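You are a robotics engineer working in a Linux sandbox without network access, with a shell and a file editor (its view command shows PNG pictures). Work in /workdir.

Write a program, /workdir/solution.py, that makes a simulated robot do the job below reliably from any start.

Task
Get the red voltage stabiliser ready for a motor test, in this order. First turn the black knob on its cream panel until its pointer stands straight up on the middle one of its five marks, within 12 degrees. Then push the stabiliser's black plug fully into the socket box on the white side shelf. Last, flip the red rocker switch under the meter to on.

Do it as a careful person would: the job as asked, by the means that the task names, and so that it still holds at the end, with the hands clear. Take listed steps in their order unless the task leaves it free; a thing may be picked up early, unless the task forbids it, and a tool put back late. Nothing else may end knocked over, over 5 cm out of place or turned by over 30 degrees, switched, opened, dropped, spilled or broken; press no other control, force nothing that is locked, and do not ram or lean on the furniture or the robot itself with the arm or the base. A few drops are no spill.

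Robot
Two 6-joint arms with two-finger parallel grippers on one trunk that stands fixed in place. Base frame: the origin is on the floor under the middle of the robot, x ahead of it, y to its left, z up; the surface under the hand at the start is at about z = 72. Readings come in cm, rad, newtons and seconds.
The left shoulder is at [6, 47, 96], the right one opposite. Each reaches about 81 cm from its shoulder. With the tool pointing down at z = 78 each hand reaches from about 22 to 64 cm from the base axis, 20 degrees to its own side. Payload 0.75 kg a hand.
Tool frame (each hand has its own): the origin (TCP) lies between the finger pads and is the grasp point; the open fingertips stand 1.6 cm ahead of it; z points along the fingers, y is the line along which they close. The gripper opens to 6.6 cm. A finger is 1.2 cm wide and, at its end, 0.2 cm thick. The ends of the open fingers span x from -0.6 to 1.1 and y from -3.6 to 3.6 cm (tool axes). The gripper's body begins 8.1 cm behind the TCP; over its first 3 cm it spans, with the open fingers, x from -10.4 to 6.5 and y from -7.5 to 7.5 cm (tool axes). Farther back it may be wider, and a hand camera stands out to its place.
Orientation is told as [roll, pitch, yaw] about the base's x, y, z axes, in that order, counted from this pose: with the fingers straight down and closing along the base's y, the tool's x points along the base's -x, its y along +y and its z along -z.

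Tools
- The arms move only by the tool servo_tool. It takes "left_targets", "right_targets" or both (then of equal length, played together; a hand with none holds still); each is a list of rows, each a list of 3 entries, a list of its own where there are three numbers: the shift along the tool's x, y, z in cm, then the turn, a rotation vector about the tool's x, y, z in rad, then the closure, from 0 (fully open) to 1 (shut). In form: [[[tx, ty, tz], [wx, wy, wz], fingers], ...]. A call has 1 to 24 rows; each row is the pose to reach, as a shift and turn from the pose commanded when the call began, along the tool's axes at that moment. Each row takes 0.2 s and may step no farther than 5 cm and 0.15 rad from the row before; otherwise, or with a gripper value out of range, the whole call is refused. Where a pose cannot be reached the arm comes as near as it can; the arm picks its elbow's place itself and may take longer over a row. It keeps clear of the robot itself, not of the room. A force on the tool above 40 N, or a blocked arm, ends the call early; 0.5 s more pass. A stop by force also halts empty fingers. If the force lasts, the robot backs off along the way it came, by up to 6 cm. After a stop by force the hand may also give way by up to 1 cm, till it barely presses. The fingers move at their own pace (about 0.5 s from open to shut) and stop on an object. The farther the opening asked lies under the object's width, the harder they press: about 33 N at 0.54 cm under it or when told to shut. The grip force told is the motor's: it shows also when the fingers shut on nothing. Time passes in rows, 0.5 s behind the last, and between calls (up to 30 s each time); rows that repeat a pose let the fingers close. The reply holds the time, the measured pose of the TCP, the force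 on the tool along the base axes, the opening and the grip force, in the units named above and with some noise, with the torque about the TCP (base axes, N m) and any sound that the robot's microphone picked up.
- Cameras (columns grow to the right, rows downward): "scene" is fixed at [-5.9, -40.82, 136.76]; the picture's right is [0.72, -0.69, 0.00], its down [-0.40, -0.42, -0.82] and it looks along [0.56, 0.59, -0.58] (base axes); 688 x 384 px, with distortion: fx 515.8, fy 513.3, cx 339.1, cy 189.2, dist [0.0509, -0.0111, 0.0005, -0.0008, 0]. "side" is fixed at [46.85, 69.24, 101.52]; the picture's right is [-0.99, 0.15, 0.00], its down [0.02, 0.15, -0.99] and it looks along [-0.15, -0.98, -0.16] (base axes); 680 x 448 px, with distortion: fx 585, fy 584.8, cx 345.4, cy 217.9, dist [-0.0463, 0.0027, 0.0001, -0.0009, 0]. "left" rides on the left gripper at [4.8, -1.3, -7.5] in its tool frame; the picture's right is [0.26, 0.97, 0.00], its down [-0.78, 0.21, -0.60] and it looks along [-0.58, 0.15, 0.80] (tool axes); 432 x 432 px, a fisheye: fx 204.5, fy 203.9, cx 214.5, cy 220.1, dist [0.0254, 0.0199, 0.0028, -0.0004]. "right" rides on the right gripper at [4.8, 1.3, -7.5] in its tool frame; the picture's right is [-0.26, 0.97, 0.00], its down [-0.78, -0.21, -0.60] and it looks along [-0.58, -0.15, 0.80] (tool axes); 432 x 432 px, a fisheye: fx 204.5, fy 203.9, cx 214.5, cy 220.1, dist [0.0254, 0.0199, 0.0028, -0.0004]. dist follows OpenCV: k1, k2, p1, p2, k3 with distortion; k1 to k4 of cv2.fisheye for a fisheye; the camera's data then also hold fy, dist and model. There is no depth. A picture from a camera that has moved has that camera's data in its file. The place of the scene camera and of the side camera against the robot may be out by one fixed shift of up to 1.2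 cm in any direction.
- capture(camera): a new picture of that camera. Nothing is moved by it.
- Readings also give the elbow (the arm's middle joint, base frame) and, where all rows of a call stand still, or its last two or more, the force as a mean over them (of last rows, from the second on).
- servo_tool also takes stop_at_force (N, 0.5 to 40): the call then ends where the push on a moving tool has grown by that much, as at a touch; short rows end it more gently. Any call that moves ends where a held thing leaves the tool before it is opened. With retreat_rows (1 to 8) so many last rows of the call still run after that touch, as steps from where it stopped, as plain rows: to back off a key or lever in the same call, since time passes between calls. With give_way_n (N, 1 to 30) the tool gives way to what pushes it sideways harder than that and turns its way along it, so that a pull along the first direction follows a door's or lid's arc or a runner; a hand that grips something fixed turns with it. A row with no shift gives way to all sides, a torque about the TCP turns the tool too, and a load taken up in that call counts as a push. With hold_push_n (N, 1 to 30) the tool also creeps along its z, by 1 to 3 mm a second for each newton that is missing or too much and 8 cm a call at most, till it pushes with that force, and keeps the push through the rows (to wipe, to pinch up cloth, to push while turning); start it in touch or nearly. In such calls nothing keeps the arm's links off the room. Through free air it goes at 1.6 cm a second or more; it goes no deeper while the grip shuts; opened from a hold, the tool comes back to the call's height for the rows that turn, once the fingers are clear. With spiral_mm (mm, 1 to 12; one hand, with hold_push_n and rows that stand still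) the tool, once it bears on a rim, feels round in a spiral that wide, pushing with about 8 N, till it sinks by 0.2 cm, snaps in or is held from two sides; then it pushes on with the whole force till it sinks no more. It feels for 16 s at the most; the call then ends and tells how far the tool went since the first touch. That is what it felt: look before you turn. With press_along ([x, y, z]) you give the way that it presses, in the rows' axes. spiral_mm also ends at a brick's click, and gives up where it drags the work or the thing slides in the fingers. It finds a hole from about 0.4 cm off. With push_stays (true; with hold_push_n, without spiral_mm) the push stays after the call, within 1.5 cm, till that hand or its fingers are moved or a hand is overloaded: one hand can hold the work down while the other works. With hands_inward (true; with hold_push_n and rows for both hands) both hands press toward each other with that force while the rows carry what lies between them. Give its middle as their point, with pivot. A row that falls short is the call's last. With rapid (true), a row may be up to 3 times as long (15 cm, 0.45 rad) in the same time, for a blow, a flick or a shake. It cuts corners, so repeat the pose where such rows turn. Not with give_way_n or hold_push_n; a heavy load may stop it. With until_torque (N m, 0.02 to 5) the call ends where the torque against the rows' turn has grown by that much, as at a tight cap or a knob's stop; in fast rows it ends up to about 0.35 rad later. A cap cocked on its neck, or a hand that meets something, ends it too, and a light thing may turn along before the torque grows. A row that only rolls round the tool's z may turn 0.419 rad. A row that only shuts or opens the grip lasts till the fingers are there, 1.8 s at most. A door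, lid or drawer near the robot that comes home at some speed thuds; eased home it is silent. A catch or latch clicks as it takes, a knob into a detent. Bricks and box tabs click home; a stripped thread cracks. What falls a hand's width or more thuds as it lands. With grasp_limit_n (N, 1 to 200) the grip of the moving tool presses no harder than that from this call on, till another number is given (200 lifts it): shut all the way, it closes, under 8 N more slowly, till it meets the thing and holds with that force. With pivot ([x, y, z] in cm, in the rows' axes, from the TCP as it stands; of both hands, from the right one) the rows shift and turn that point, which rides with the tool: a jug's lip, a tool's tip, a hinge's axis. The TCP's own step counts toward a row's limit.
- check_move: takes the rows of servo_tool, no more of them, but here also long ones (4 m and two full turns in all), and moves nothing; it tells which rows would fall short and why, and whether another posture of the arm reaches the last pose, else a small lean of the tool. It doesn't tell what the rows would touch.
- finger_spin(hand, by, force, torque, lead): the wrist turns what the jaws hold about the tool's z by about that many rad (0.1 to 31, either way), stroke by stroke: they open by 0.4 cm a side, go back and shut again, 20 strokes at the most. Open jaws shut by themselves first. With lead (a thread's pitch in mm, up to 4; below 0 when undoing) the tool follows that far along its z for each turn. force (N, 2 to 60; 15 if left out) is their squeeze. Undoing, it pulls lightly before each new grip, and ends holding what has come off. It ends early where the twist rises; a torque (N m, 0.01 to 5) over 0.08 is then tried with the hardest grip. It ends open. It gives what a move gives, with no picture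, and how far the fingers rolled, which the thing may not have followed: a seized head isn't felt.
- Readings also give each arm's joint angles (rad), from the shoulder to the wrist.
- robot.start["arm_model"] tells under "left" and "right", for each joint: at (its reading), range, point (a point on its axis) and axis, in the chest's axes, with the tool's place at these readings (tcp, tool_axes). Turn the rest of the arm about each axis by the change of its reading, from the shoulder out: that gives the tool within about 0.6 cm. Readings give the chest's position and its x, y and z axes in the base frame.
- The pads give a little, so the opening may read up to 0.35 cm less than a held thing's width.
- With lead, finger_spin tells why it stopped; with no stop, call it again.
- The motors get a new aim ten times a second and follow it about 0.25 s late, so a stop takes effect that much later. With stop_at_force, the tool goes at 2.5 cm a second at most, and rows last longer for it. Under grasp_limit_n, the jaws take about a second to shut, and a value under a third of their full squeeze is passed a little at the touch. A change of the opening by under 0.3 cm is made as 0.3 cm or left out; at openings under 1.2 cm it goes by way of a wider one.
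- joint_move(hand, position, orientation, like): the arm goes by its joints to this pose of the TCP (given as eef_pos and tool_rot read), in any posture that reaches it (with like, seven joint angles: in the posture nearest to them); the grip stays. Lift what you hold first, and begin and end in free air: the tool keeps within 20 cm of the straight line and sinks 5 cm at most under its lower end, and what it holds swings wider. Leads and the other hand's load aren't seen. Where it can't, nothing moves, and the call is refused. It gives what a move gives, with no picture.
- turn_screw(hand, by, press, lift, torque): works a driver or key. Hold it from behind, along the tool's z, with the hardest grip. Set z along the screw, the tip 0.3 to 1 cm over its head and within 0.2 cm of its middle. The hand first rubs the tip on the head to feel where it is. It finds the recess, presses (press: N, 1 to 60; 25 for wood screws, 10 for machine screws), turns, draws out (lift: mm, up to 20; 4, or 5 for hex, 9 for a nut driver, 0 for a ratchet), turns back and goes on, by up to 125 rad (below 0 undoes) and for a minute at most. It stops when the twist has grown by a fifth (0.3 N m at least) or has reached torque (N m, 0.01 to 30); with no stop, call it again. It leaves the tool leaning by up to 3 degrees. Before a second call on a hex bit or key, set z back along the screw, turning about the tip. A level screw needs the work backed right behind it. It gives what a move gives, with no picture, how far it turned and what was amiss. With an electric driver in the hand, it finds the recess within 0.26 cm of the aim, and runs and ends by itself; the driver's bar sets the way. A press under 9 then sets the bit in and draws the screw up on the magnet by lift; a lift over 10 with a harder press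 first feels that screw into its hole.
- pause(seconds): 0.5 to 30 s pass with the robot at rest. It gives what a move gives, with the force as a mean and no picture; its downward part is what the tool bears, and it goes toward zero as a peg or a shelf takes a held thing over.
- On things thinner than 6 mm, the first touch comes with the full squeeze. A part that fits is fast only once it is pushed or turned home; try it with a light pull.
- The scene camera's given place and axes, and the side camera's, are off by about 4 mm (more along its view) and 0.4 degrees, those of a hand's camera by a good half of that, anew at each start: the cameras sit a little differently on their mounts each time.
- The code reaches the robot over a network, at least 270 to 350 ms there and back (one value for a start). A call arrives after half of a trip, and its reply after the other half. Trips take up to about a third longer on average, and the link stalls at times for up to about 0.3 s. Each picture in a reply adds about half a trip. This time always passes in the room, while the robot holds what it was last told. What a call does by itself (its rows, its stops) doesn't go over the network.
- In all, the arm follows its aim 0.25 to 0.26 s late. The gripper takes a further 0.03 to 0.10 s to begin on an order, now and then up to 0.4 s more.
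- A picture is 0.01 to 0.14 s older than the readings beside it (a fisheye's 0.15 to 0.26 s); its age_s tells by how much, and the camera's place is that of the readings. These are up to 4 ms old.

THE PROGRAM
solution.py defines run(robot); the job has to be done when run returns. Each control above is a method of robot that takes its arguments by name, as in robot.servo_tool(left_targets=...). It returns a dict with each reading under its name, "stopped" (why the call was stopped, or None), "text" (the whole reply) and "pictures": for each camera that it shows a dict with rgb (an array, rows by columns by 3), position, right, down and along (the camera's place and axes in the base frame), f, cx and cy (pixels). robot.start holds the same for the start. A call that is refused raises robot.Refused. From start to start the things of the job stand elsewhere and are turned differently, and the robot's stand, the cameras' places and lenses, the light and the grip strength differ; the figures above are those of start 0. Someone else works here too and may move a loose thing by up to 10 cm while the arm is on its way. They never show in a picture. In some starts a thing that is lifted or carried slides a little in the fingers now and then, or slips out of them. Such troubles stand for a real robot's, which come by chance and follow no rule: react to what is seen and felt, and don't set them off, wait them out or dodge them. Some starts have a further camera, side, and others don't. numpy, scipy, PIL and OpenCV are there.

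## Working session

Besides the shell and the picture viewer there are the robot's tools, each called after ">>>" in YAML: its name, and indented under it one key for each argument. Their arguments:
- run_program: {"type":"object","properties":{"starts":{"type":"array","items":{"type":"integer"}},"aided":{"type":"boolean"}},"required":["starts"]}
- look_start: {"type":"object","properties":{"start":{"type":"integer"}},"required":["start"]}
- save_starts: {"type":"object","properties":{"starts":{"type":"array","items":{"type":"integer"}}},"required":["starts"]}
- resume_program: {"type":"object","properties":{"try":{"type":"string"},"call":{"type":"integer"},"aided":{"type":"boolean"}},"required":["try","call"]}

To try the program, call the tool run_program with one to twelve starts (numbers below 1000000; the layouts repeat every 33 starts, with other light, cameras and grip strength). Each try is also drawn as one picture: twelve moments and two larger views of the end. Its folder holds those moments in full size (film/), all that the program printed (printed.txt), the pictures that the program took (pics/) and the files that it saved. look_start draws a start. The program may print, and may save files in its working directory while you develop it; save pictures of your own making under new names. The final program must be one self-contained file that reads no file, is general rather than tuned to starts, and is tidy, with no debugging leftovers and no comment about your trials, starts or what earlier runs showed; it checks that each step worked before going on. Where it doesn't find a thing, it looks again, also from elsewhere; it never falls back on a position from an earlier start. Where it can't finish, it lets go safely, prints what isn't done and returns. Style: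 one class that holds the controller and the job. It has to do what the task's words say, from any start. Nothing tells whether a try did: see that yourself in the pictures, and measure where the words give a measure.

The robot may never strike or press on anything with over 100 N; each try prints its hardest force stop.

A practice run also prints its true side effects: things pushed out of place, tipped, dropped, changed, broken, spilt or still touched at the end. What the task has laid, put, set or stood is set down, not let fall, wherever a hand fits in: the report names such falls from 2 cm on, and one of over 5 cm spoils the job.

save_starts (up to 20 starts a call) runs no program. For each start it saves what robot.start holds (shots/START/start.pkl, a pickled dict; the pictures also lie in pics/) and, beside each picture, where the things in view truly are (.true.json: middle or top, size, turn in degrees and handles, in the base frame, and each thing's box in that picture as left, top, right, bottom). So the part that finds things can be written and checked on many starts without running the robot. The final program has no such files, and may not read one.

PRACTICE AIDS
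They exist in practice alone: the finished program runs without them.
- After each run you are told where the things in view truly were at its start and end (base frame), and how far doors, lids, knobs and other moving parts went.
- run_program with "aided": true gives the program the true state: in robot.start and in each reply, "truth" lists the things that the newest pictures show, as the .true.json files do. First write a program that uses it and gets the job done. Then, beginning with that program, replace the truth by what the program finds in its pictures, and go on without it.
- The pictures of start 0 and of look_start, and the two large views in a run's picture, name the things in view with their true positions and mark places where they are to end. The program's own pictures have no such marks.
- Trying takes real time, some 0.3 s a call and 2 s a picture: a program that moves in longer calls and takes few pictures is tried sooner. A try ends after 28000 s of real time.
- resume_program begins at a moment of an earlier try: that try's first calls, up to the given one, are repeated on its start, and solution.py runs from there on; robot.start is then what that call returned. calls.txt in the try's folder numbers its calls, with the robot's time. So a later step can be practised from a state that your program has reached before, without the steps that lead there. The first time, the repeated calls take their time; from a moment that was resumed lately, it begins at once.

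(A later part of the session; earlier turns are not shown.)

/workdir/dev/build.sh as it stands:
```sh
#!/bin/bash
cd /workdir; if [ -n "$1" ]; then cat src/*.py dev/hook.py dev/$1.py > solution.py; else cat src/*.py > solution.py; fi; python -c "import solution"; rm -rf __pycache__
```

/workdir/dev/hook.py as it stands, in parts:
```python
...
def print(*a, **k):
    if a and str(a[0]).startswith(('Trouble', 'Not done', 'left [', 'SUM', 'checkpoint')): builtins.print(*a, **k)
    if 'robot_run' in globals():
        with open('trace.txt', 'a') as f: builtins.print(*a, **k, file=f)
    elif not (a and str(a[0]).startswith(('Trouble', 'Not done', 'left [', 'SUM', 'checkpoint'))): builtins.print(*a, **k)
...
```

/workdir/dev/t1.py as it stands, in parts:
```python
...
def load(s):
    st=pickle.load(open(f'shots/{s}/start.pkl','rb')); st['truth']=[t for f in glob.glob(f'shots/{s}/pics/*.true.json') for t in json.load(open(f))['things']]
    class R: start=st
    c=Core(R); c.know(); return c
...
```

```bash
cd /workdir && sed 's/{FR}/[-4.5,0.0,-2.5]/' dev/w4.py > dev/w4a.py; dev/build.sh w4a; python - <<'E'
import pickle
for s in range(33):
    st=pickle.load(open(f'shots/{s}/start.pkl','rb'))
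    key=round(st['left_eef_pos'][0]*100+st['right_eef_pos'][1]*100)
    print(s,[-4.5,0.0,-2.5][key%3],'side' in st['pictures'],end=' | ')
E
```

```text
0 -4.5 True | 1 0.0 True | 2 -2.5 True | 3 0.0 True | 4 -4.5 True | 5 -2.5 True | 6 -4.5 True | 7 0.0 True | 8 0.0 True | 9 -4.5 True | 10 -2.5 True | 11 -4.5 True | 12 -2.5 True | 13 0.0 True | 14 0.0 True | 15 -2.5 True | 16 0.0 True | 17 -4.5 True | 18 0.0 True | 19 -2.5 True | 20 0.0 True | 21 0.0 True | 22 -4.5 True | 23 0.0 True | 24 -2.5 True | 25 -4.5 True | 26 -2.5 True | 27 0.0 True | 28 0.0 True | 29 -2.5 True | 30 0.0 True | 31 -4.5 True | 32 0.0 True | 
```

>>> run_program:
  starts: [22,24,27,28]
  aided: true

```text
start 22: the program ran to its end; ended at 1878 s after 420 calls; force stops 0; side effects: none; picture: runs/028_start22/film.png
truly, at the start (base frame, cm): boost knob middle [44.1, -12.6, 79.6], turned to 0.0 degrees (shut 0.0, open 160.0); stabiliser plug middle [42.5, 5.3, 74.0], turned 26.0 degrees; socket middle [57.3, 13.4, 72.5], turned 45.0 degrees; stabiliser switch middle [51.9, -4.0, 75.6], turned to -12.0 degrees (shut -12.0, open 12.0); voltage stabiliser middle [58.6, -19.3, 80.6], turned 50.0 degrees; purple slot pick middle [44.4, -23.1, 73.0], turned 140.0 degrees; bearing cup middle [41.9, -30.9, 72.8], turned 45.0 degrees; wooden tool handle middle [48.3, -29.1, 73.3], turned 146.0 degrees; insulation film square middle [25.2, -32.3, 72.0], its own corners [[26.6, -33.2, 72.0], [26.2, -31.0, 72.0], [23.9, -31.4, 72.0], [24.3, -33.7, 72.0]], 100% lying open; steel pin middle [45.1, -37.0, 72.1], turned 45.0 degrees; insulation film square middle [27.4, -35.6, 72.0], its own corners [[27.5, -37.2, 72.0], [29.0, -35.5, 72.0], [27.2, -33.9, 72.0], [25.7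, -35.7, 72.0]], 100% lying open; stabiliser cord middle [58.5, 0.2, 73.0]; lighter button middle [50.0, -38.9, 72.6], slid to -0.0 (shut 0.0, open 0.4); insulation film square middle [22.7, -34.9, 72.0], its own corners [[23.7, -36.2, 72.0], [24.0, -33.9, 72.0], [21.6, -33.6, 72.0], [21.4, -35.9, 72.0]], 100% lying open; insulation film square middle [24.8, -38.1, 72.0], its own corners [[24.5, -39.7, 72.0], [26.4, -38.5, 72.0], [25.2, -36.5, 72.0], [23.2, -37.7, 72.0]], 100% lying open; gas lighter middle [53.7, -39.1, 72.6], turned 7.0 degrees
truly, at the end (base frame, cm): boost knob middle [44.1, -12.6, 79.6], turned to 0.0 degrees (shut 0.0, open 160.0); stabiliser plug middle [58.0, 12.8, 73.9], turned 47.0 degrees; socket middle [57.3, 13.4, 72.5], turned 45.0 degrees; stabiliser switch middle [51.9, -4.0, 75.6], turned to -12.0 degrees (shut -12.0, open 12.0); insulation film square middle [24.8, -38.1, 72.0], its own corners [[24.5, -39.7, 72.0], [26.4, -38.5, 72.0], [25.2, -36.5, 72.0], [23.2, -37.7, 72.0]], 100% lying open; insulation film square middle [27.4, -35.6, 72.0], its own corners [[27.5, -37.2, 72.0], [29.0, -35.5, 72.0], [27.2, -33.9, 72.0], [25.7, -35.7, 72.0]], 100% lying open; insulation film square middle [22.3, -40.7, 72.0], its own corners [[21.5, -42.1, 72.0], [23.7, -41.5, 72.0], [23.1, -39.2, 72.0], [20.8, -39.8, 72.0]], 100% lying open; insulation film square middle [22.7, -34.9, 72.0], its own corners [[23.7, -36.2, 72.0], [24.0, -33.9, 72.0], [21.6, -33.6, 72.0], [21.4, -35.9, 72.0]], 100% lying open; insulation film square middle [25.2, -32.3, 72.0], its own corners [[26.6, -33.2, 72.0], [26.2, -31.0, 72.0], [23.9, -31.4, 72.0], [24.3, -33.7, 72.0]], 100% lying open; insulation film square middle [20.1, -37.4, 72.0], its own corners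 [[20.8, -38.9, 72.0], [21.7, -36.8, 72.0], [19.5, -35.9, 72.0], [18.6, -38.0, 72.0]], 100% lying open; ball bearing middle [17.7, -42.1, 72.5], turned 45.0 degrees; ball bearing middle [15.5, -46.0, 72.5], turned 45.0 degrees; bearing cup middle [41.9, -30.9, 72.8], turned 45.0 degrees; small motor rotor middle [44.9, -44.3, 74.0], turned 107.0 degrees; wooden tool handle middle [48.3, -29.1, 73.3], turned 146.0 degrees; purple slot pick middle [44.4, -23.1, 73.0], turned 140.0 degrees
truly, parts that move: boost knob turns from 0 (shut) to 160 (open) degrees: 0 at the start, 0 to 0 on the way, 0 at the end; stabiliser switch turns from -12 (shut) to 12 (open) degrees: -12 at the start, -12 to -12 on the way, -12 at the end; lighter button slides from 0 (shut) to 4 (open) mm: -0 at the start, -0 to -0 on the way, -0 at the end; voltmeter needle turns from 0 (shut) to 90 (open) degrees: -0 at the start, -0 to -0 on the way, -0 at the end
checkpoint: plug in socket frame [-15.9   6.6   1.4] yaw 26 tilt 2
checkpoint drop at socket-frame [-4.5   1.68  4.48]
Trouble: the plug has slipped out of the fingers
checkpoint: plug in socket frame [-8.8 10.4 -1.5] yaw 9 tilt 17
Trouble: the plug is out of reach
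checkpoint: plug in socket frame [-8.8 10.4 -1.5] yaw 9 tilt 17
Trouble: the plug is out of reach
checkpoint: plug in socket frame [-8.8 10.4 -1.5] yaw 9 tilt 17
Trouble: the plug is out of reach
checkpoint: plug in socket frame [-8.8 10.4 -1.5] yaw 9 tilt 17
Trouble: the plug is out of reach
checkpoint: plug in socket frame [-8.8 10.4 -1.5] yaw 9 tilt 17
Trouble: the plug is out of reach
checkpoint: plug in socket frame [-8.8 10.4 -1.5] yaw 9 tilt 17
Trouble: the plug is out of reach
checkpoint: plug in socket frame [-8.8 10.4 -1.5] yaw 9 tilt 17
SUM {'find_plug': 8, 'confirm_plug': 88, 'restand_plug': 6, 'take_plug': 2, 'push_plug': 1}

start 24: the program ran to its end; ended at 1333 s after 244 calls; force stops 0; side effects: none; picture: runs/028_start24/film.png
truly, at the start (base frame, cm): boost knob middle [44.1, -19.7, 79.6], turned to 0.0 degrees (shut 0.0, open 160.0); stabiliser plug middle [33.6, 2.9, 74.0], turned 121.0 degrees; socket middle [57.3, 6.4, 72.5], turned 45.0 degrees; stabiliser switch middle [51.9, -11.1, 75.6], turned to -12.0 degrees (shut -12.0, open 12.0); voltage stabiliser middle [58.6, -26.3, 80.6], turned 50.0 degrees; purple slot pick middle [44.4, -30.2, 73.0], turned 140.0 degrees; bearing cup middle [41.9, -38.0, 72.8], turned 45.0 degrees; wooden tool handle middle [48.3, -36.2, 73.3], turned 146.0 degrees; stabiliser cord middle [53.6, 5.6, 71.7]; insulation film square middle [25.2, -39.4, 72.0], its own corners [[26.6, -40.3, 72.0], [26.2, -38.0, 72.0], [23.9, -38.5, 72.0], [24.3, -40.7, 72.0]], 100% lying open; insulation film square middle [27.4, -42.6, 72.0], its own corners [[27.5, -44.3, 72.0], [29.0, -42.6, 72.0], [27.2, -41.0, 72.0], [25.7, -42.7, 72.0]], 100% lying open; insulation film square middle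 [22.7, -41.9, 72.0], its own corners [[23.7, -43.2, 72.0], [24.0, -40.9, 72.0], [21.6, -40.6, 72.0], [21.4, -42.9, 72.0]], 100% lying open; insulation film square middle [24.8, -45.2, 72.0], its own corners [[24.5, -46.8, 72.0], [26.4, -45.6, 72.0], [25.2, -43.6, 72.0], [23.2, -44.8, 72.0]], 100% lying open; insulation film square middle [20.1, -44.5, 72.0], its own corners [[20.8, -46.0, 72.0], [21.7, -43.9, 72.0], [19.5, -42.9, 72.0], [18.6, -45.0, 72.0]], 100% lying open; gas lighter middle [53.7, -46.2, 72.6], turned 7.0 degrees; insulation film square middle [22.3, -47.7, 72.0], its own corners [[21.5, -49.2, 72.0], [23.7, -48.6, 72.0], [23.1, -46.3, 72.0], [20.8, -46.9, 72.0]], 100% lying open
truly, at the end (base frame, cm): boost knob middle [44.1, -19.7, 79.6], turned to 0.0 degrees (shut 0.0, open 160.0); stabiliser plug middle [52.7, -0.9, 70.4], turned -142.0 degrees; socket middle [57.3, 6.4, 72.5], turned 45.0 degrees; stabiliser switch middle [51.9, -11.1, 75.6], turned to -12.0 degrees (shut -12.0, open 12.0); insulation film square middle [25.2, -39.4, 72.0], its own corners [[26.6, -40.3, 72.0], [26.2, -38.0, 72.0], [23.9, -38.5, 72.0], [24.3, -40.7, 72.0]], 100% lying open; insulation film square middle [27.4, -42.6, 72.0], its own corners [[27.5, -44.3, 72.0], [29.0, -42.6, 72.0], [27.2, -41.0, 72.0], [25.7, -42.7, 72.0]], 100% lying open; insulation film square middle [22.7, -41.9, 72.0], its own corners [[23.7, -43.2, 72.0], [24.0, -40.9, 72.0], [21.6, -40.6, 72.0], [21.4, -42.9, 72.0]], 100% lying open; insulation film square middle [24.8, -45.2, 72.0], its own corners [[24.5, -46.8, 72.0], [26.4, -45.6, 72.0], [25.2, -43.6, 72.0], [23.2, -44.8, 72.0]], 100% lying open; insulation film square middle [20.1, -44.5, 72.0], its own corners [[20.8,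 -46.0, 72.0], [21.7, -43.9, 72.0], [19.5, -42.9, 72.0], [18.6, -45.0, 72.0]], 100% lying open; insulation film square middle [22.3, -47.7, 72.0], its own corners [[21.5, -49.2, 72.0], [23.7, -48.6, 72.0], [23.1, -46.3, 72.0], [20.8, -46.9, 72.0]], 100% lying open; bearing cup middle [41.9, -38.0, 72.8], turned 45.0 degrees; ball bearing middle [17.7, -49.2, 72.5], turned 45.0 degrees; ball bearing middle [15.5, -53.0, 72.5], turned 45.0 degrees; purple slot pick middle [44.4, -30.2, 73.0], turned 140.0 degrees; wooden tool handle middle [48.3, -36.2, 73.3], turned 146.0 degrees; small motor rotor middle [44.9, -51.4, 74.0], turned 107.0 degrees
truly, parts that move: boost knob turns from 0 (shut) to 160 (open) degrees: 0 at the start, 0 to 0 on the way, 0 at the end; stabiliser switch turns from -12 (shut) to 12 (open) degrees: -12 at the start, -12 to -12 on the way, -12 at the end; voltmeter needle turns from 0 (shut) to 90 (open) degrees: -0 at the start, -0 to -0 on the way, -0 at the end
checkpoint: plug in socket frame [-20.5  14.4   0.8] yaw 121 tilt 1
checkpoint drop at socket-frame [-2.7   1.75  5.05]
Trouble: the plug has slipped out of the fingers
checkpoint: plug in socket frame [-8.3 -2.4 -2.1] yaw -142 tilt 12
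Trouble: the plug is out of reach
checkpoint: plug in socket frame [-8.3 -2.4 -2.1] yaw -142 tilt 12
Trouble: the plug is out of reach
checkpoint: plug in socket frame [-8.3 -2.4 -2.1] yaw -142 tilt 12
Trouble: the plug is out of reach
checkpoint: plug in socket frame [-8.3 -2.4 -2.1] yaw -142 tilt 12
Trouble: the plug is out of reach
checkpoint: plug in socket frame [-8.3 -2.4 -2.1] yaw -142 tilt 12
Trouble: the plug wasn't found
checkpoint: plug in socket frame [-8.3 -2.4 -2.1] yaw -142 tilt 12
Trouble: the plug is out of reach
checkpoint: plug in socket frame [-8.3 -2.4 -2.1] yaw -142 tilt 12
Trouble: the plug is out of reach
checkpoint: plug in socket frame [-8.3 -2.4 -2.1] yaw -142 tilt 12
Trouble: the plug is out of reach
checkpoint: plug in socket frame [-8.3 -2.4 -2.1] yaw -142 tilt 12
Trouble: the plug is out of reach
checkpoint: plug in socket frame [-8.3 -2.4 -2.1] yaw -142 tilt 12
Trouble: the plug is out of reach
checkpoint: plug in socket frame [-8.3 -2.4 -2.1] yaw -142 tilt 12
Trouble: the plug is out of reach
checkpoint: plug in socket frame [-8.3 -2.4 -2.1] yaw -142 tilt 12
Trouble: the plug is out of reach
checkpoint: plug in socket frame [-8.3 -2.4 -2.1] yaw -142 tilt 12
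Trouble: the plug is out of reach
checkpoint: plug in socket frame [-8.3 -2.4 -2.1] yaw -142 tilt 12
Trouble: the plug is out of reach
Not done: the plug isn't in
Not done: the switch isn't on
SUM {'find_plug': 15, 'confirm_plug': 53, 'restand_plug': 13, 'take_plug': 1, 'push_plug': 0}

start 27: the program ran to its end; ended at 325 s after 132 calls; force stops 1, the hardest at 40 N; side effects: none; picture: runs/028_start27/film.png
truly, at the start (base frame, cm): boost knob middle [40.5, -23.2, 79.6], turned to 0.0 degrees (shut 0.0, open 160.0); stabiliser plug middle [33.0, 3.2, 74.0], turned 110.0 degrees; socket middle [53.7, 2.8, 72.5], turned 45.0 degrees; stabiliser switch middle [48.4, -14.6, 75.6], turned to -12.0 degrees (shut -12.0, open 12.0); voltage stabiliser middle [55.1, -29.9, 80.6], turned 50.0 degrees; purple slot pick middle [40.9, -33.7, 73.0], turned 140.0 degrees; wooden tool handle middle [44.7, -39.7, 73.3], turned 146.0 degrees; bearing cup middle [38.4, -41.5, 72.8], turned 45.0 degrees; lighter button middle [46.4, -49.5, 72.6], slid to -0.0 (shut 0.0, open 0.4); gas lighter middle [50.2, -49.7, 72.6], turned 7.0 degrees; stabiliser cord middle [52.6, 1.8, 72.3]; sandpaper piece middle [51.3, -51.8, 72.0], its own corners [[49.6, -52.5, 72.0], [53.2, -52.3, 72.0], [53.1, -51.1, 72.0], [49.5, -51.2, 72.0]], 100% lying open; green wire offcut middle [46.4, -53.3, 72.1], turned 45.0 degrees; small counter wheel middle [72.0, -46.6, 86.4], turned to 0.0 degrees (shut 0.0, open 360.0); small motor rotor middle [41.4, -55.0, 74.0], turned 107.0 degrees; insulation film square middle [21.7, -42.9, 72.0], its own corners [[23.1, -43.8, 72.0], [22.7, -41.6, 72.0], [20.3, -42.0, 72.0], [20.7, -44.3, 72.0]], 100% lying open
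truly, at the end (base frame, cm): boost knob middle [40.5, -23.2, 79.6], turned to 0.0 degrees (shut 0.0, open 160.0); stabiliser plug middle [54.5, 2.2, 73.9], turned 49.0 degrees; socket middle [53.7, 2.8, 72.5], turned 45.0 degrees; stabiliser switch middle [48.4, -14.6, 75.6], turned to -12.0 degrees (shut -12.0, open 12.0); insulation film square middle [21.7, -42.9, 72.0], its own corners [[23.1, -43.8, 72.0], [22.7, -41.6, 72.0], [20.3, -42.0, 72.0], [20.7, -44.3, 72.0]], 100% lying open; insulation film square middle [23.8, -46.2, 72.0], its own corners [[24.0, -47.8, 72.0], [25.5, -46.1, 72.0], [23.7, -44.5, 72.0], [22.2, -46.3, 72.0]], 100% lying open; bearing cup middle [38.4, -41.5, 72.8], turned 45.0 degrees; insulation film square middle [19.2, -45.5, 72.0], its own corners [[20.2, -46.8, 72.0], [20.5, -44.5, 72.0], [18.1, -44.2, 72.0], [17.8, -46.5, 72.0]], 100% lying open; insulation film square middle [21.3, -48.7, 72.0], its own corners [[20.9, -50.4, 72.0], [22.9, -49.1, 72.0], [21.6, -47.1, 72.0], [19.7, -48.3, 72.0]], 100% lying open; purple slot pick middle [40.9, -33.7, 73.0], turned 140.0 degrees; insulation film square middle [16.6, -48.0, 72.0], its own corners [[17.2, -49.6, 72.0], [18.2, -47.5, 72.0], [16.0, -46.5, 72.0], [15.0, -48.6, 72.0]], 100% lying open; insulation film square middle [18.7, -51.3, 72.0], its own corners [[17.9, -52.7, 72.0], [20.1, -52.1, 72.0], [19.5, -49.8, 72.0], [17.3, -50.4, 72.0]], 100% lying open; wooden tool handle middle [44.7, -39.7, 73.3], turned 146.0 degrees; ball bearing middle [14.1, -52.8, 72.5], turned 45.0 degrees; voltage stabiliser middle [55.1, -29.9, 80.6], turned 50.0 degrees; small motor rotor middle [41.4, -55.0, 74.0], turned 107.0 degrees
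truly, parts that move: boost knob turns from 0 (shut) to 160 (open) degrees: 0 at the start, 0 to 0 on the way, 0 at the end; stabiliser switch turns from -12 (shut) to 12 (open) degrees: -12 at the start, -12 to -12 on the way, -12 at the end; lighter button slides from 0 (shut) to 4 (open) mm: -0 at the start, -0 to -0 on the way, -0 at the end; small counter wheel turns from 0 (shut) to 360 (open) degrees: 0 at the start, 0 to 0 on the way, 0 at the end; voltmeter needle turns from 0 (shut) to 90 (open) degrees: -0 at the start, -0 to -0 on the way, -0 at the end
checkpoint: plug in socket frame [-15.3  16.2   1.4] yaw 110 tilt 1
checkpoint drop at socket-frame [-0.16 -0.02  5.17]
Trouble: the plug has slipped out of the fingers
checkpoint: plug in socket frame [-1.3  1.7  1.1] yaw 71 tilt 3
Trouble: the left arm can't follow a straight line
checkpoint: plug in socket frame [-15.4   4.5   1.2] yaw 96 tilt 10
SUM {'find_plug': 3, 'confirm_plug': 3, 'restand_plug': 0, 'take_plug': 3, 'push_plug': 3}

start 28: the program ran to its end; ended at 3694 s after 880 calls; force stops 0; side effects: none; picture: runs/028_start28/film.png
truly, at the start (base frame, cm): boost knob middle [40.5, -16.1, 79.6], turned to 0.0 degrees (shut 0.0, open 160.0); stabiliser plug middle [36.7, -5.5, 74.0], turned 2.0 degrees; socket middle [53.7, 9.9, 72.5], turned 45.0 degrees; stabiliser switch middle [48.4, -7.5, 75.6], turned to -12.0 degrees (shut -12.0, open 12.0); voltage stabiliser middle [55.1, -22.8, 80.6], turned 50.0 degrees; purple slot pick middle [40.9, -26.6, 73.0], turned 140.0 degrees; wooden tool handle middle [44.7, -32.6, 73.3], turned 146.0 degrees; bearing cup middle [38.4, -34.5, 72.8], turned 45.0 degrees; lighter button middle [46.4, -42.4, 72.6],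 slid to -0.0 (shut 0.0, open 0.4); capacitor with a cream lead middle [52.2, -37.6, 73.5], turned 146.0 degrees; stabiliser cord middle [51.5, -6.8, 74.3]; gas lighter middle [50.2, -42.7, 72.6], turned 7.0 degrees; insulation film square middle [21.7, -35.8, 72.0], its own corners [[23.1, -36.8, 72.0], [22.7, -34.5, 72.0], [20.3, -34.9, 72.0], [20.7, -37.2, 72.0]], 100% lying open; insulation film square middle [23.8, -39.1, 72.0], its own corners [[24.0, -40.8, 72.0], [25.5, -39.0, 72.0], [23.7, -37.4, 72.0], [22.2, -39.2, 72.0]], 100% lying open; green wire offcut middle [46.4, -46.2, 72.1], turned 45.0 degrees; small motor rotor middle [41.4, -47.9, 74.0], turned 107.0 degrees
truly, at the end (base frame, cm): boost knob middle [40.6, -16.1, 79.6], turned to 0.0 degrees (shut 0.0, open 160.0); stabiliser plug middle [52.5, 9.7, 73.8], turned -73.0 degrees; socket middle [53.7, 9.9, 72.5], turned 45.0 degrees; stabiliser switch middle [48.4, -7.6, 75.6], turned to -12.0 degrees (shut -12.0, open 12.0); insulation film square middle [23.8, -39.1, 72.0], its own corners [[24.0, -40.8, 72.0], [25.5, -39.0, 72.0], [23.7, -37.4, 72.0], [22.2, -39.2, 72.0]], 100% lying open; insulation film square middle [21.7, -35.8, 72.0], its own corners [[23.1, -36.8, 72.0], [22.7, -34.5, 72.0], [20.3, -34.9, 72.0], [20.7, -37.2, 72.0]], 100% lying open; insulation film square middle [21.3, -41.6, 72.0], its own corners [[20.9, -43.3, 72.0], [22.9, -42.1, 72.0], [21.6, -40.0, 72.0], [19.7, -41.2, 72.0]], 100% lying open; insulation film square middle [19.2, -38.4, 72.0], its own corners [[20.2, -39.7, 72.0], [20.5, -37.4, 72.0], [18.1, -37.1, 72.0], [17.8, -39.4, 72.0]], 100% lying open; bearing cup middle [38.4, -34.5, 72.8], turned 45.0 degrees; insulation film square middle [18.7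, -44.2, 72.0], its own corners [[17.9, -45.7, 72.0], [20.2, -45.1, 72.0], [19.5, -42.7, 72.0], [17.3, -43.3, 72.0]], 100% lying open; insulation film square middle [16.6, -40.9, 72.0], its own corners [[17.2, -42.5, 72.0], [18.2, -40.4, 72.0], [16.0, -39.4, 72.0], [15.1, -41.5, 72.0]], 100% lying open; small motor rotor middle [41.4, -47.9, 74.0], turned 107.0 degrees; wooden tool handle middle [44.7, -32.6, 73.3], turned 146.0 degrees; purple slot pick middle [40.9, -26.6, 73.0], turned 140.0 degrees; voltage stabiliser middle [55.1, -22.8, 80.6], turned 50.0 degrees; gas lighter middle [50.2, -42.7, 72.6], turned 7.0 degrees
truly, parts that move: boost knob turns from 0 (shut) to 160 (open) degrees: 0 at the start, 0 to 0 on the way, 0 at the end; stabiliser switch turns from -12 (shut) to 12 (open) degrees: -12 at the start, -12 to -12 on the way, -12 at the end; lighter button slides from 0 (shut) to 4 (open) mm: -0 at the start, -0 to -0 on the way, -0 at the end; voltmeter needle turns from 0 (shut) to 90 (open) degrees: -0 at the start, -0 to -0 on the way, -0 at the end; spindle clamp disc slides from 0 (shut) to 90 (open) mm: 0 at the start, 0 to 0 on the way, 0 at the end; winder spindle turns from 0 (shut) to 360 (open) degrees: -0 at the start, -0 to -0 on the way, -0 at the end; small counter wheel turns from 0 (shut) to 360 (open) degrees: 0 at the start, 0 to 0 on the way, 0 at the end
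checkpoint: plug in socket frame [-22.8   1.8   1.1] yaw 2 tilt 2
checkpoint drop at socket-frame [-0.3  -0.03  5.21]
Trouble: the plug has slipped out of the fingers
checkpoint: plug in socket frame [ 0.1 -0.4  1.8] yaw -83 tilt 72
Trouble: the plug is out of reach
checkpoint: plug in socket frame [ 0.2 -0.4  1.8] yaw -83 tilt 73
Trouble: the plug is out of reach
checkpoint: plug in socket frame [ 0.2 -0.4  1.8] yaw -83 tilt 73
Trouble: the plug isn't where it was
checkpoint: plug in socket frame [ 0.2 -0.4  1.8] yaw -83 tilt 73
Trouble: the plug isn't where it was
checkpoint: plug in socket frame [ 0.6 -0.2  1.8] yaw -83 tilt 73
Trouble: the plug wasn't found
checkpoint: plug in socket frame [ 0.  -0.3  1.5] yaw -98 tilt 78
Trouble: the plug wasn't found
checkpoint: plug in socket frame [ 0.  -0.3  1.5] yaw -98 tilt 78
Trouble: the fingers missed the plug
checkpoint: plug in socket frame [ 0.4 -0.6  2.1] yaw -88 tilt 77
Trouble: the fingers missed the plug
checkpoint: plug in socket frame [ 0.4 -0.7  2.1] yaw -87 tilt 77
Trouble: the plug isn't where it was
checkpoint: plug in socket frame [ 0.4 -0.7  2.1] yaw -87 tilt 77
Trouble: the fingers missed the plug
checkpoint: plug in socket frame [ 0.5 -0.7  2. ] yaw -84 tilt 76
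Trouble: the fingers missed the plug
checkpoint: plug in socket frame [0.2 0.1 1.3] yaw -73 tilt 46
Trouble: the fingers missed the plug
checkpoint: plug in socket frame [0.2 0.1 1.3] yaw -73 tilt 46
Trouble: the fingers missed the plug
checkpoint: plug in socket frame [0.2 0.1 1.3] yaw -73 tilt 46
Trouble: the fingers missed the plug
Not done: the plug isn't in
Not done: the switch isn't on
SUM {'find_plug': 15, 'confirm_plug': 171, 'restand_plug': 9, 'take_plug': 11, 'push_plug': 0}
```

View /workdir/runs/028_start24/film.png

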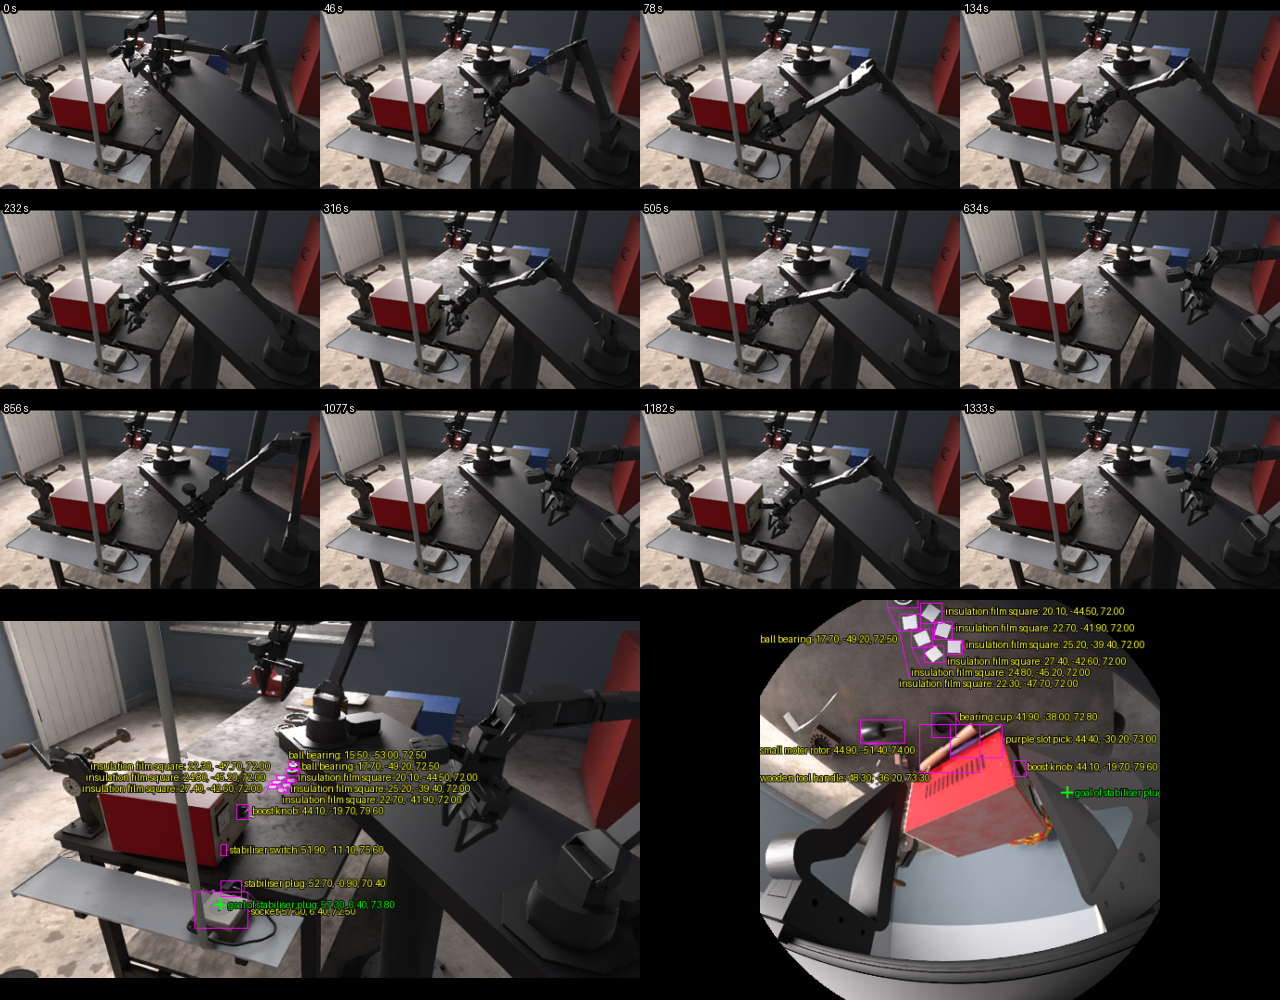

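```bash
cd /workdir && head -c 5000 runs/028_start22/trace.txt; ls runs/028_start22/ runs/028_start22/film
```

```text
> survey call 0
> plug_in call 2
checkpoint: plug in socket frame [-15.9   6.6   1.4] yaw 26 tilt 2
   fit#7 panel q=0.81 moved [-0.9  -0.95 -1.14] [-2.5  4.5  1.4]
   fit#10 panel q=0.81 moved [-0.49  0.22 -0.18] [-0.6  0.4 -0.1]
   fit#13 socket q=0.58 moved [1.27 0.28 0.3 ] [ 0.3  0.7 -0.9]
   fit#16 socket q=0.74 moved [ 0.03 -0.04 -0.1 ] [ 0.4  1.2 -0.3]
> find_plug left call 12
   fit#19 plug q=0.71 moved [-0.01  0.02  0.02] [-0.4  0.  -0.3]
   fit#20 plug q=0.49 moved [-0.04  0.01  0.01] [-0.3  0.5 -1.5]
> confirm_plug left call 14
   fit#23 plug q=0.71 moved [ 0. -0. -0.] [-0.  -0.1 -0. ]
   fit#24 plug q=0.63 moved [-0.38  0.05 -0.41] [-0.3  2.3  1.1]
   fit#25 plug q=0.61 moved [-0.05  0.08 -0.07] [-1.4 -0.8 -1.9]
   fit#26 plug q=0.60 moved [ 0.45 -0.12 -0.32] [ 1.4 -2.5  2.2]
> take_plug left call 16
   fit#29 plug q=0.74 moved [0.77 0.03 0.18] [ 0.7 -3.5 -1.1]
   fit#32 plug q=0.75 moved [-0.01 -0.01 -0.02] [-0.4  0.3 -0.7]
   fit#38 plug q=0.79 moved [ 0.03  0.02 -0.06] [0.3 1.1 2. ]
checkpoint drop at socket-frame [-4.5   1.68  4.48]
Trouble: the plug has slipped out of the fingers
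> survey call 32
> plug_in call 32
checkpoint: plug in socket frame [-8.8 10.4 -1.5] yaw 9 tilt 17
> find_plug left call 34
   fit#50 plug q=0.55 moved [1.08 0.39 0.2 ] [4.7 1.3 6.2]
   fit#51 plug q=0.58 moved [ 0.   -0.09 -0.11] [ 1.4  0.1 -0.5]
   fit#52 plug q=0.60 moved [-0.31 -0.07 -0.47] [-0.7 -0.4 -2.9]
   fit#53 plug q=0.58 moved [ 0.02  0.01 -0.06] [ 0.  -1.2 -0.3]
   fit#54 plug q=0.75 moved [-0.   -0.01  0.04] [ 0.5 -0.7  0. ]
   fit#55 plug q=0.59 moved [ 0.02 -0.02 -0.05] [1.9 2.  1.8]
> confirm_plug left call 36
   fit#58 plug q=0.76 moved [-0.09 -0.04  0.41] [ 8.5 -1.5  1.7]
   fit#59 plug q=0.61 moved [-0.72 -0.11 -0.24] [-1.2  0.  -2.4]
   fit#60 plug q=0.58 moved [0.09 0.06 0.34] [-2.7 -1.3  0.3]
   fit#61 plug q=0.66 moved [ 0.49  0.05 -0.32] [-2.8 -0.4 -1. ]
> restand_plug call 38
Trouble: the plug is out of reach
> survey call 39
> plug_in call 39
checkpoint: plug in socket frame [-8.8 10.4 -1.5] yaw 9 tilt 17
> find_plug left call 41
   fit#67 plug q=0.49 moved [-0.79 -1.93  0.72] [ 1.2  0.4 -1.5]
   fit#68 plug q=0.57 moved [-0.02  0.01 -0.02] [-1.7  0.   0.4]
   fit#69 plug q=0.55 moved [ 0.81 -0.16  0.24] [3.9 2.6 1. ]
   fit#70 plug q=0.50 moved [ 0.03 -0.01 -0.04] [-0.1 -0.9  0.2]
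   fit#71 plug q=0.65 moved [-0.1   0.    0.05] [0.5 0.1 0.8]
   fit#72 plug q=0.55 moved [ 0.   -0.01 -0.05] [-0.1  0.5  0.7]
   fit#73 plug q=0.65 moved [-0.11  2.83 -0.5 ] [  5.8   0.  -15.8]
> confirm_plug left call 43
   fit#76 plug q=0.65 moved [-0.05  0.    0.03] [0.3 0.4 0.5]
   fit#77 plug q=0.51 moved [-0.38 -0.03 -0.38] [ 2.3 -4.   2.2]
   fit#78 plug q=0.56 moved [-0.16  0.09 -0.04] [ 7.1 -0.2 -1.1]
   fit#79 plug q=0.45 moved [ 0.13  0.07 -0.15] [-3.  -4.3 -0.1]
> confirm_plug left call 45
   fit#82 plug q=0.65 moved [ 0.01  0.   -0.05] [ 1.1 -0.1 -0.8]
   fit#83 plug q=0.52 moved [0.08 1.9  0.1 ] [-4.9  0.   3.9]
   fit#84 plug q=0.56 moved [-0.02  0.07 -0.13] [-3.9  0.4 -0.1]
   fit#85 plug q=0.47 moved [-0.07 -2.39  0.07] [-3.  -0.5  2. ]
   fit#88 plug q=0.59 moved [0.   0.04 0.06] [5.8 0.4 0. ]
   fit#89 plug q=0.60 moved [-0.01  0.04  0.07] [ 9.1  0.4 -0.7]
   fit#90 plug q=0.50 moved [ 0.03 -0.01 -0.09] [ 0.  -0.6 -0.5]
   fit#91 plug q=0.56 moved [-0.   -0.01 -0.09] [-1.8  1.3 -0. ]
   fit#92 plug q=0.58 moved [-0.18  1.93 -0.29] [ 4.5 -0.7  2.5]
   fit#93 plug q=0.52 moved [ 0.01  0.11 -0.05] [-8.9  0.1 14.6]
   fit#94 plug q=0.47 moved [-1.65 -1.7  -0.01] [-0.9  0.2  0.5]
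   fit#95 plug q=0.48 moved [-0.02  0.09  0.01] [-1.7  1.   1. ]
> confirm_plug left call 49
   fit#100 plug q=0.61 moved [ 0.01 -0.04 -0.03] [ 0.2 -0.4  0.5]
   fit#101 plug q=0.46 moved [-1.04 -0.78  0.69] [-0.7  0.5 -2.8]
   fit#102 plug q=0.56 moved [-0.   -0.02  0.02] [-0.2 -0.1  0.2]
   fit#103 plug q=0.43 moved [1.07 0.62 0.67] [5.3 2.5 4. ]
> confirm_plug left call 53
   fit#108 plug q=0.58 moved [-0.   -0.01 -0.  ] [0.4 0.2 0.1]
   fit#109 plug q=0.45 moved [ 0.7  -0.34  0.32] [-5.8 -1.9  6.1]
   fit#110 plug q=0.52 moved [ 0.01  0.01 -0.04] [ 4.8 -0.5 -1.2]
   fit#111 plug q=0.49 moved [-0.9   1.69  0.4 ] [ 1.2  0.5 -9.2]
   fit#114 plug q=0.60 moved [ 0.66  0.02 -0.49] [  2.5   3.4 -11.2]
   fit#115 plug q=0.58 moved [-0.04 -0.2   0.06] [1.4 0.1 0.8]
   fit#116 plug q=0.55 moved [0.01 0.01 0.03] [-0.1  0.3 -0.1]
   fit#117 plug q=0.56 moved [-0.01  0.    0.  ] [ 0.1  0.4 -0.4]
   fit#118 plug q=0.60 moved [ 0.01 -0.02 -0.01] [-3.9 -0.2  0.3]
   fit#119 plug q=0.56 moved [-0.06 -0.34 -0.12] [-10.5  -1.2   5.3]
   fit#120 plug q=0.52 moved [-0.05  0.26  0.19] [-0.4  0.2 14.1]
> confirm_plug left call 59
   fit#123 plug q=0.59 moved [ 0.   -0.01 -0.01] [-1.5 -0.2  0.1]
   fit#124 plug q=0.62 moved [-0.13  0.28  0.02] [-1.5 -3.  -1.7]
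   fit#125 plug q=0.51 moved [-0.02 -0.07 -0.09] [ 2.3 -2.6  7.5]
   fit#126 plug q=0.56 moved [ 0.81 -0.27  0.54] [-6.5  0.2 -5.8]
> confirm_plug left call 61
   fit#129 plug q=0.62runs/028_start22/:
calls.txt
film
film.png
log.pkl
pics
printed.txt
solution.py
trace.txt

runs/028_start22/film:
00_0s.png
01_46s.png
02_85s.png
03_145s.png
04_305s.png
05_453s.png
06_687s.png
07_958s.png
08_1277s.png
09_1440s.png
10_1655s.png
11_1878s.png
```

```bash
cd /workdir && dev/build.sh w
```

```text
(no output)
```

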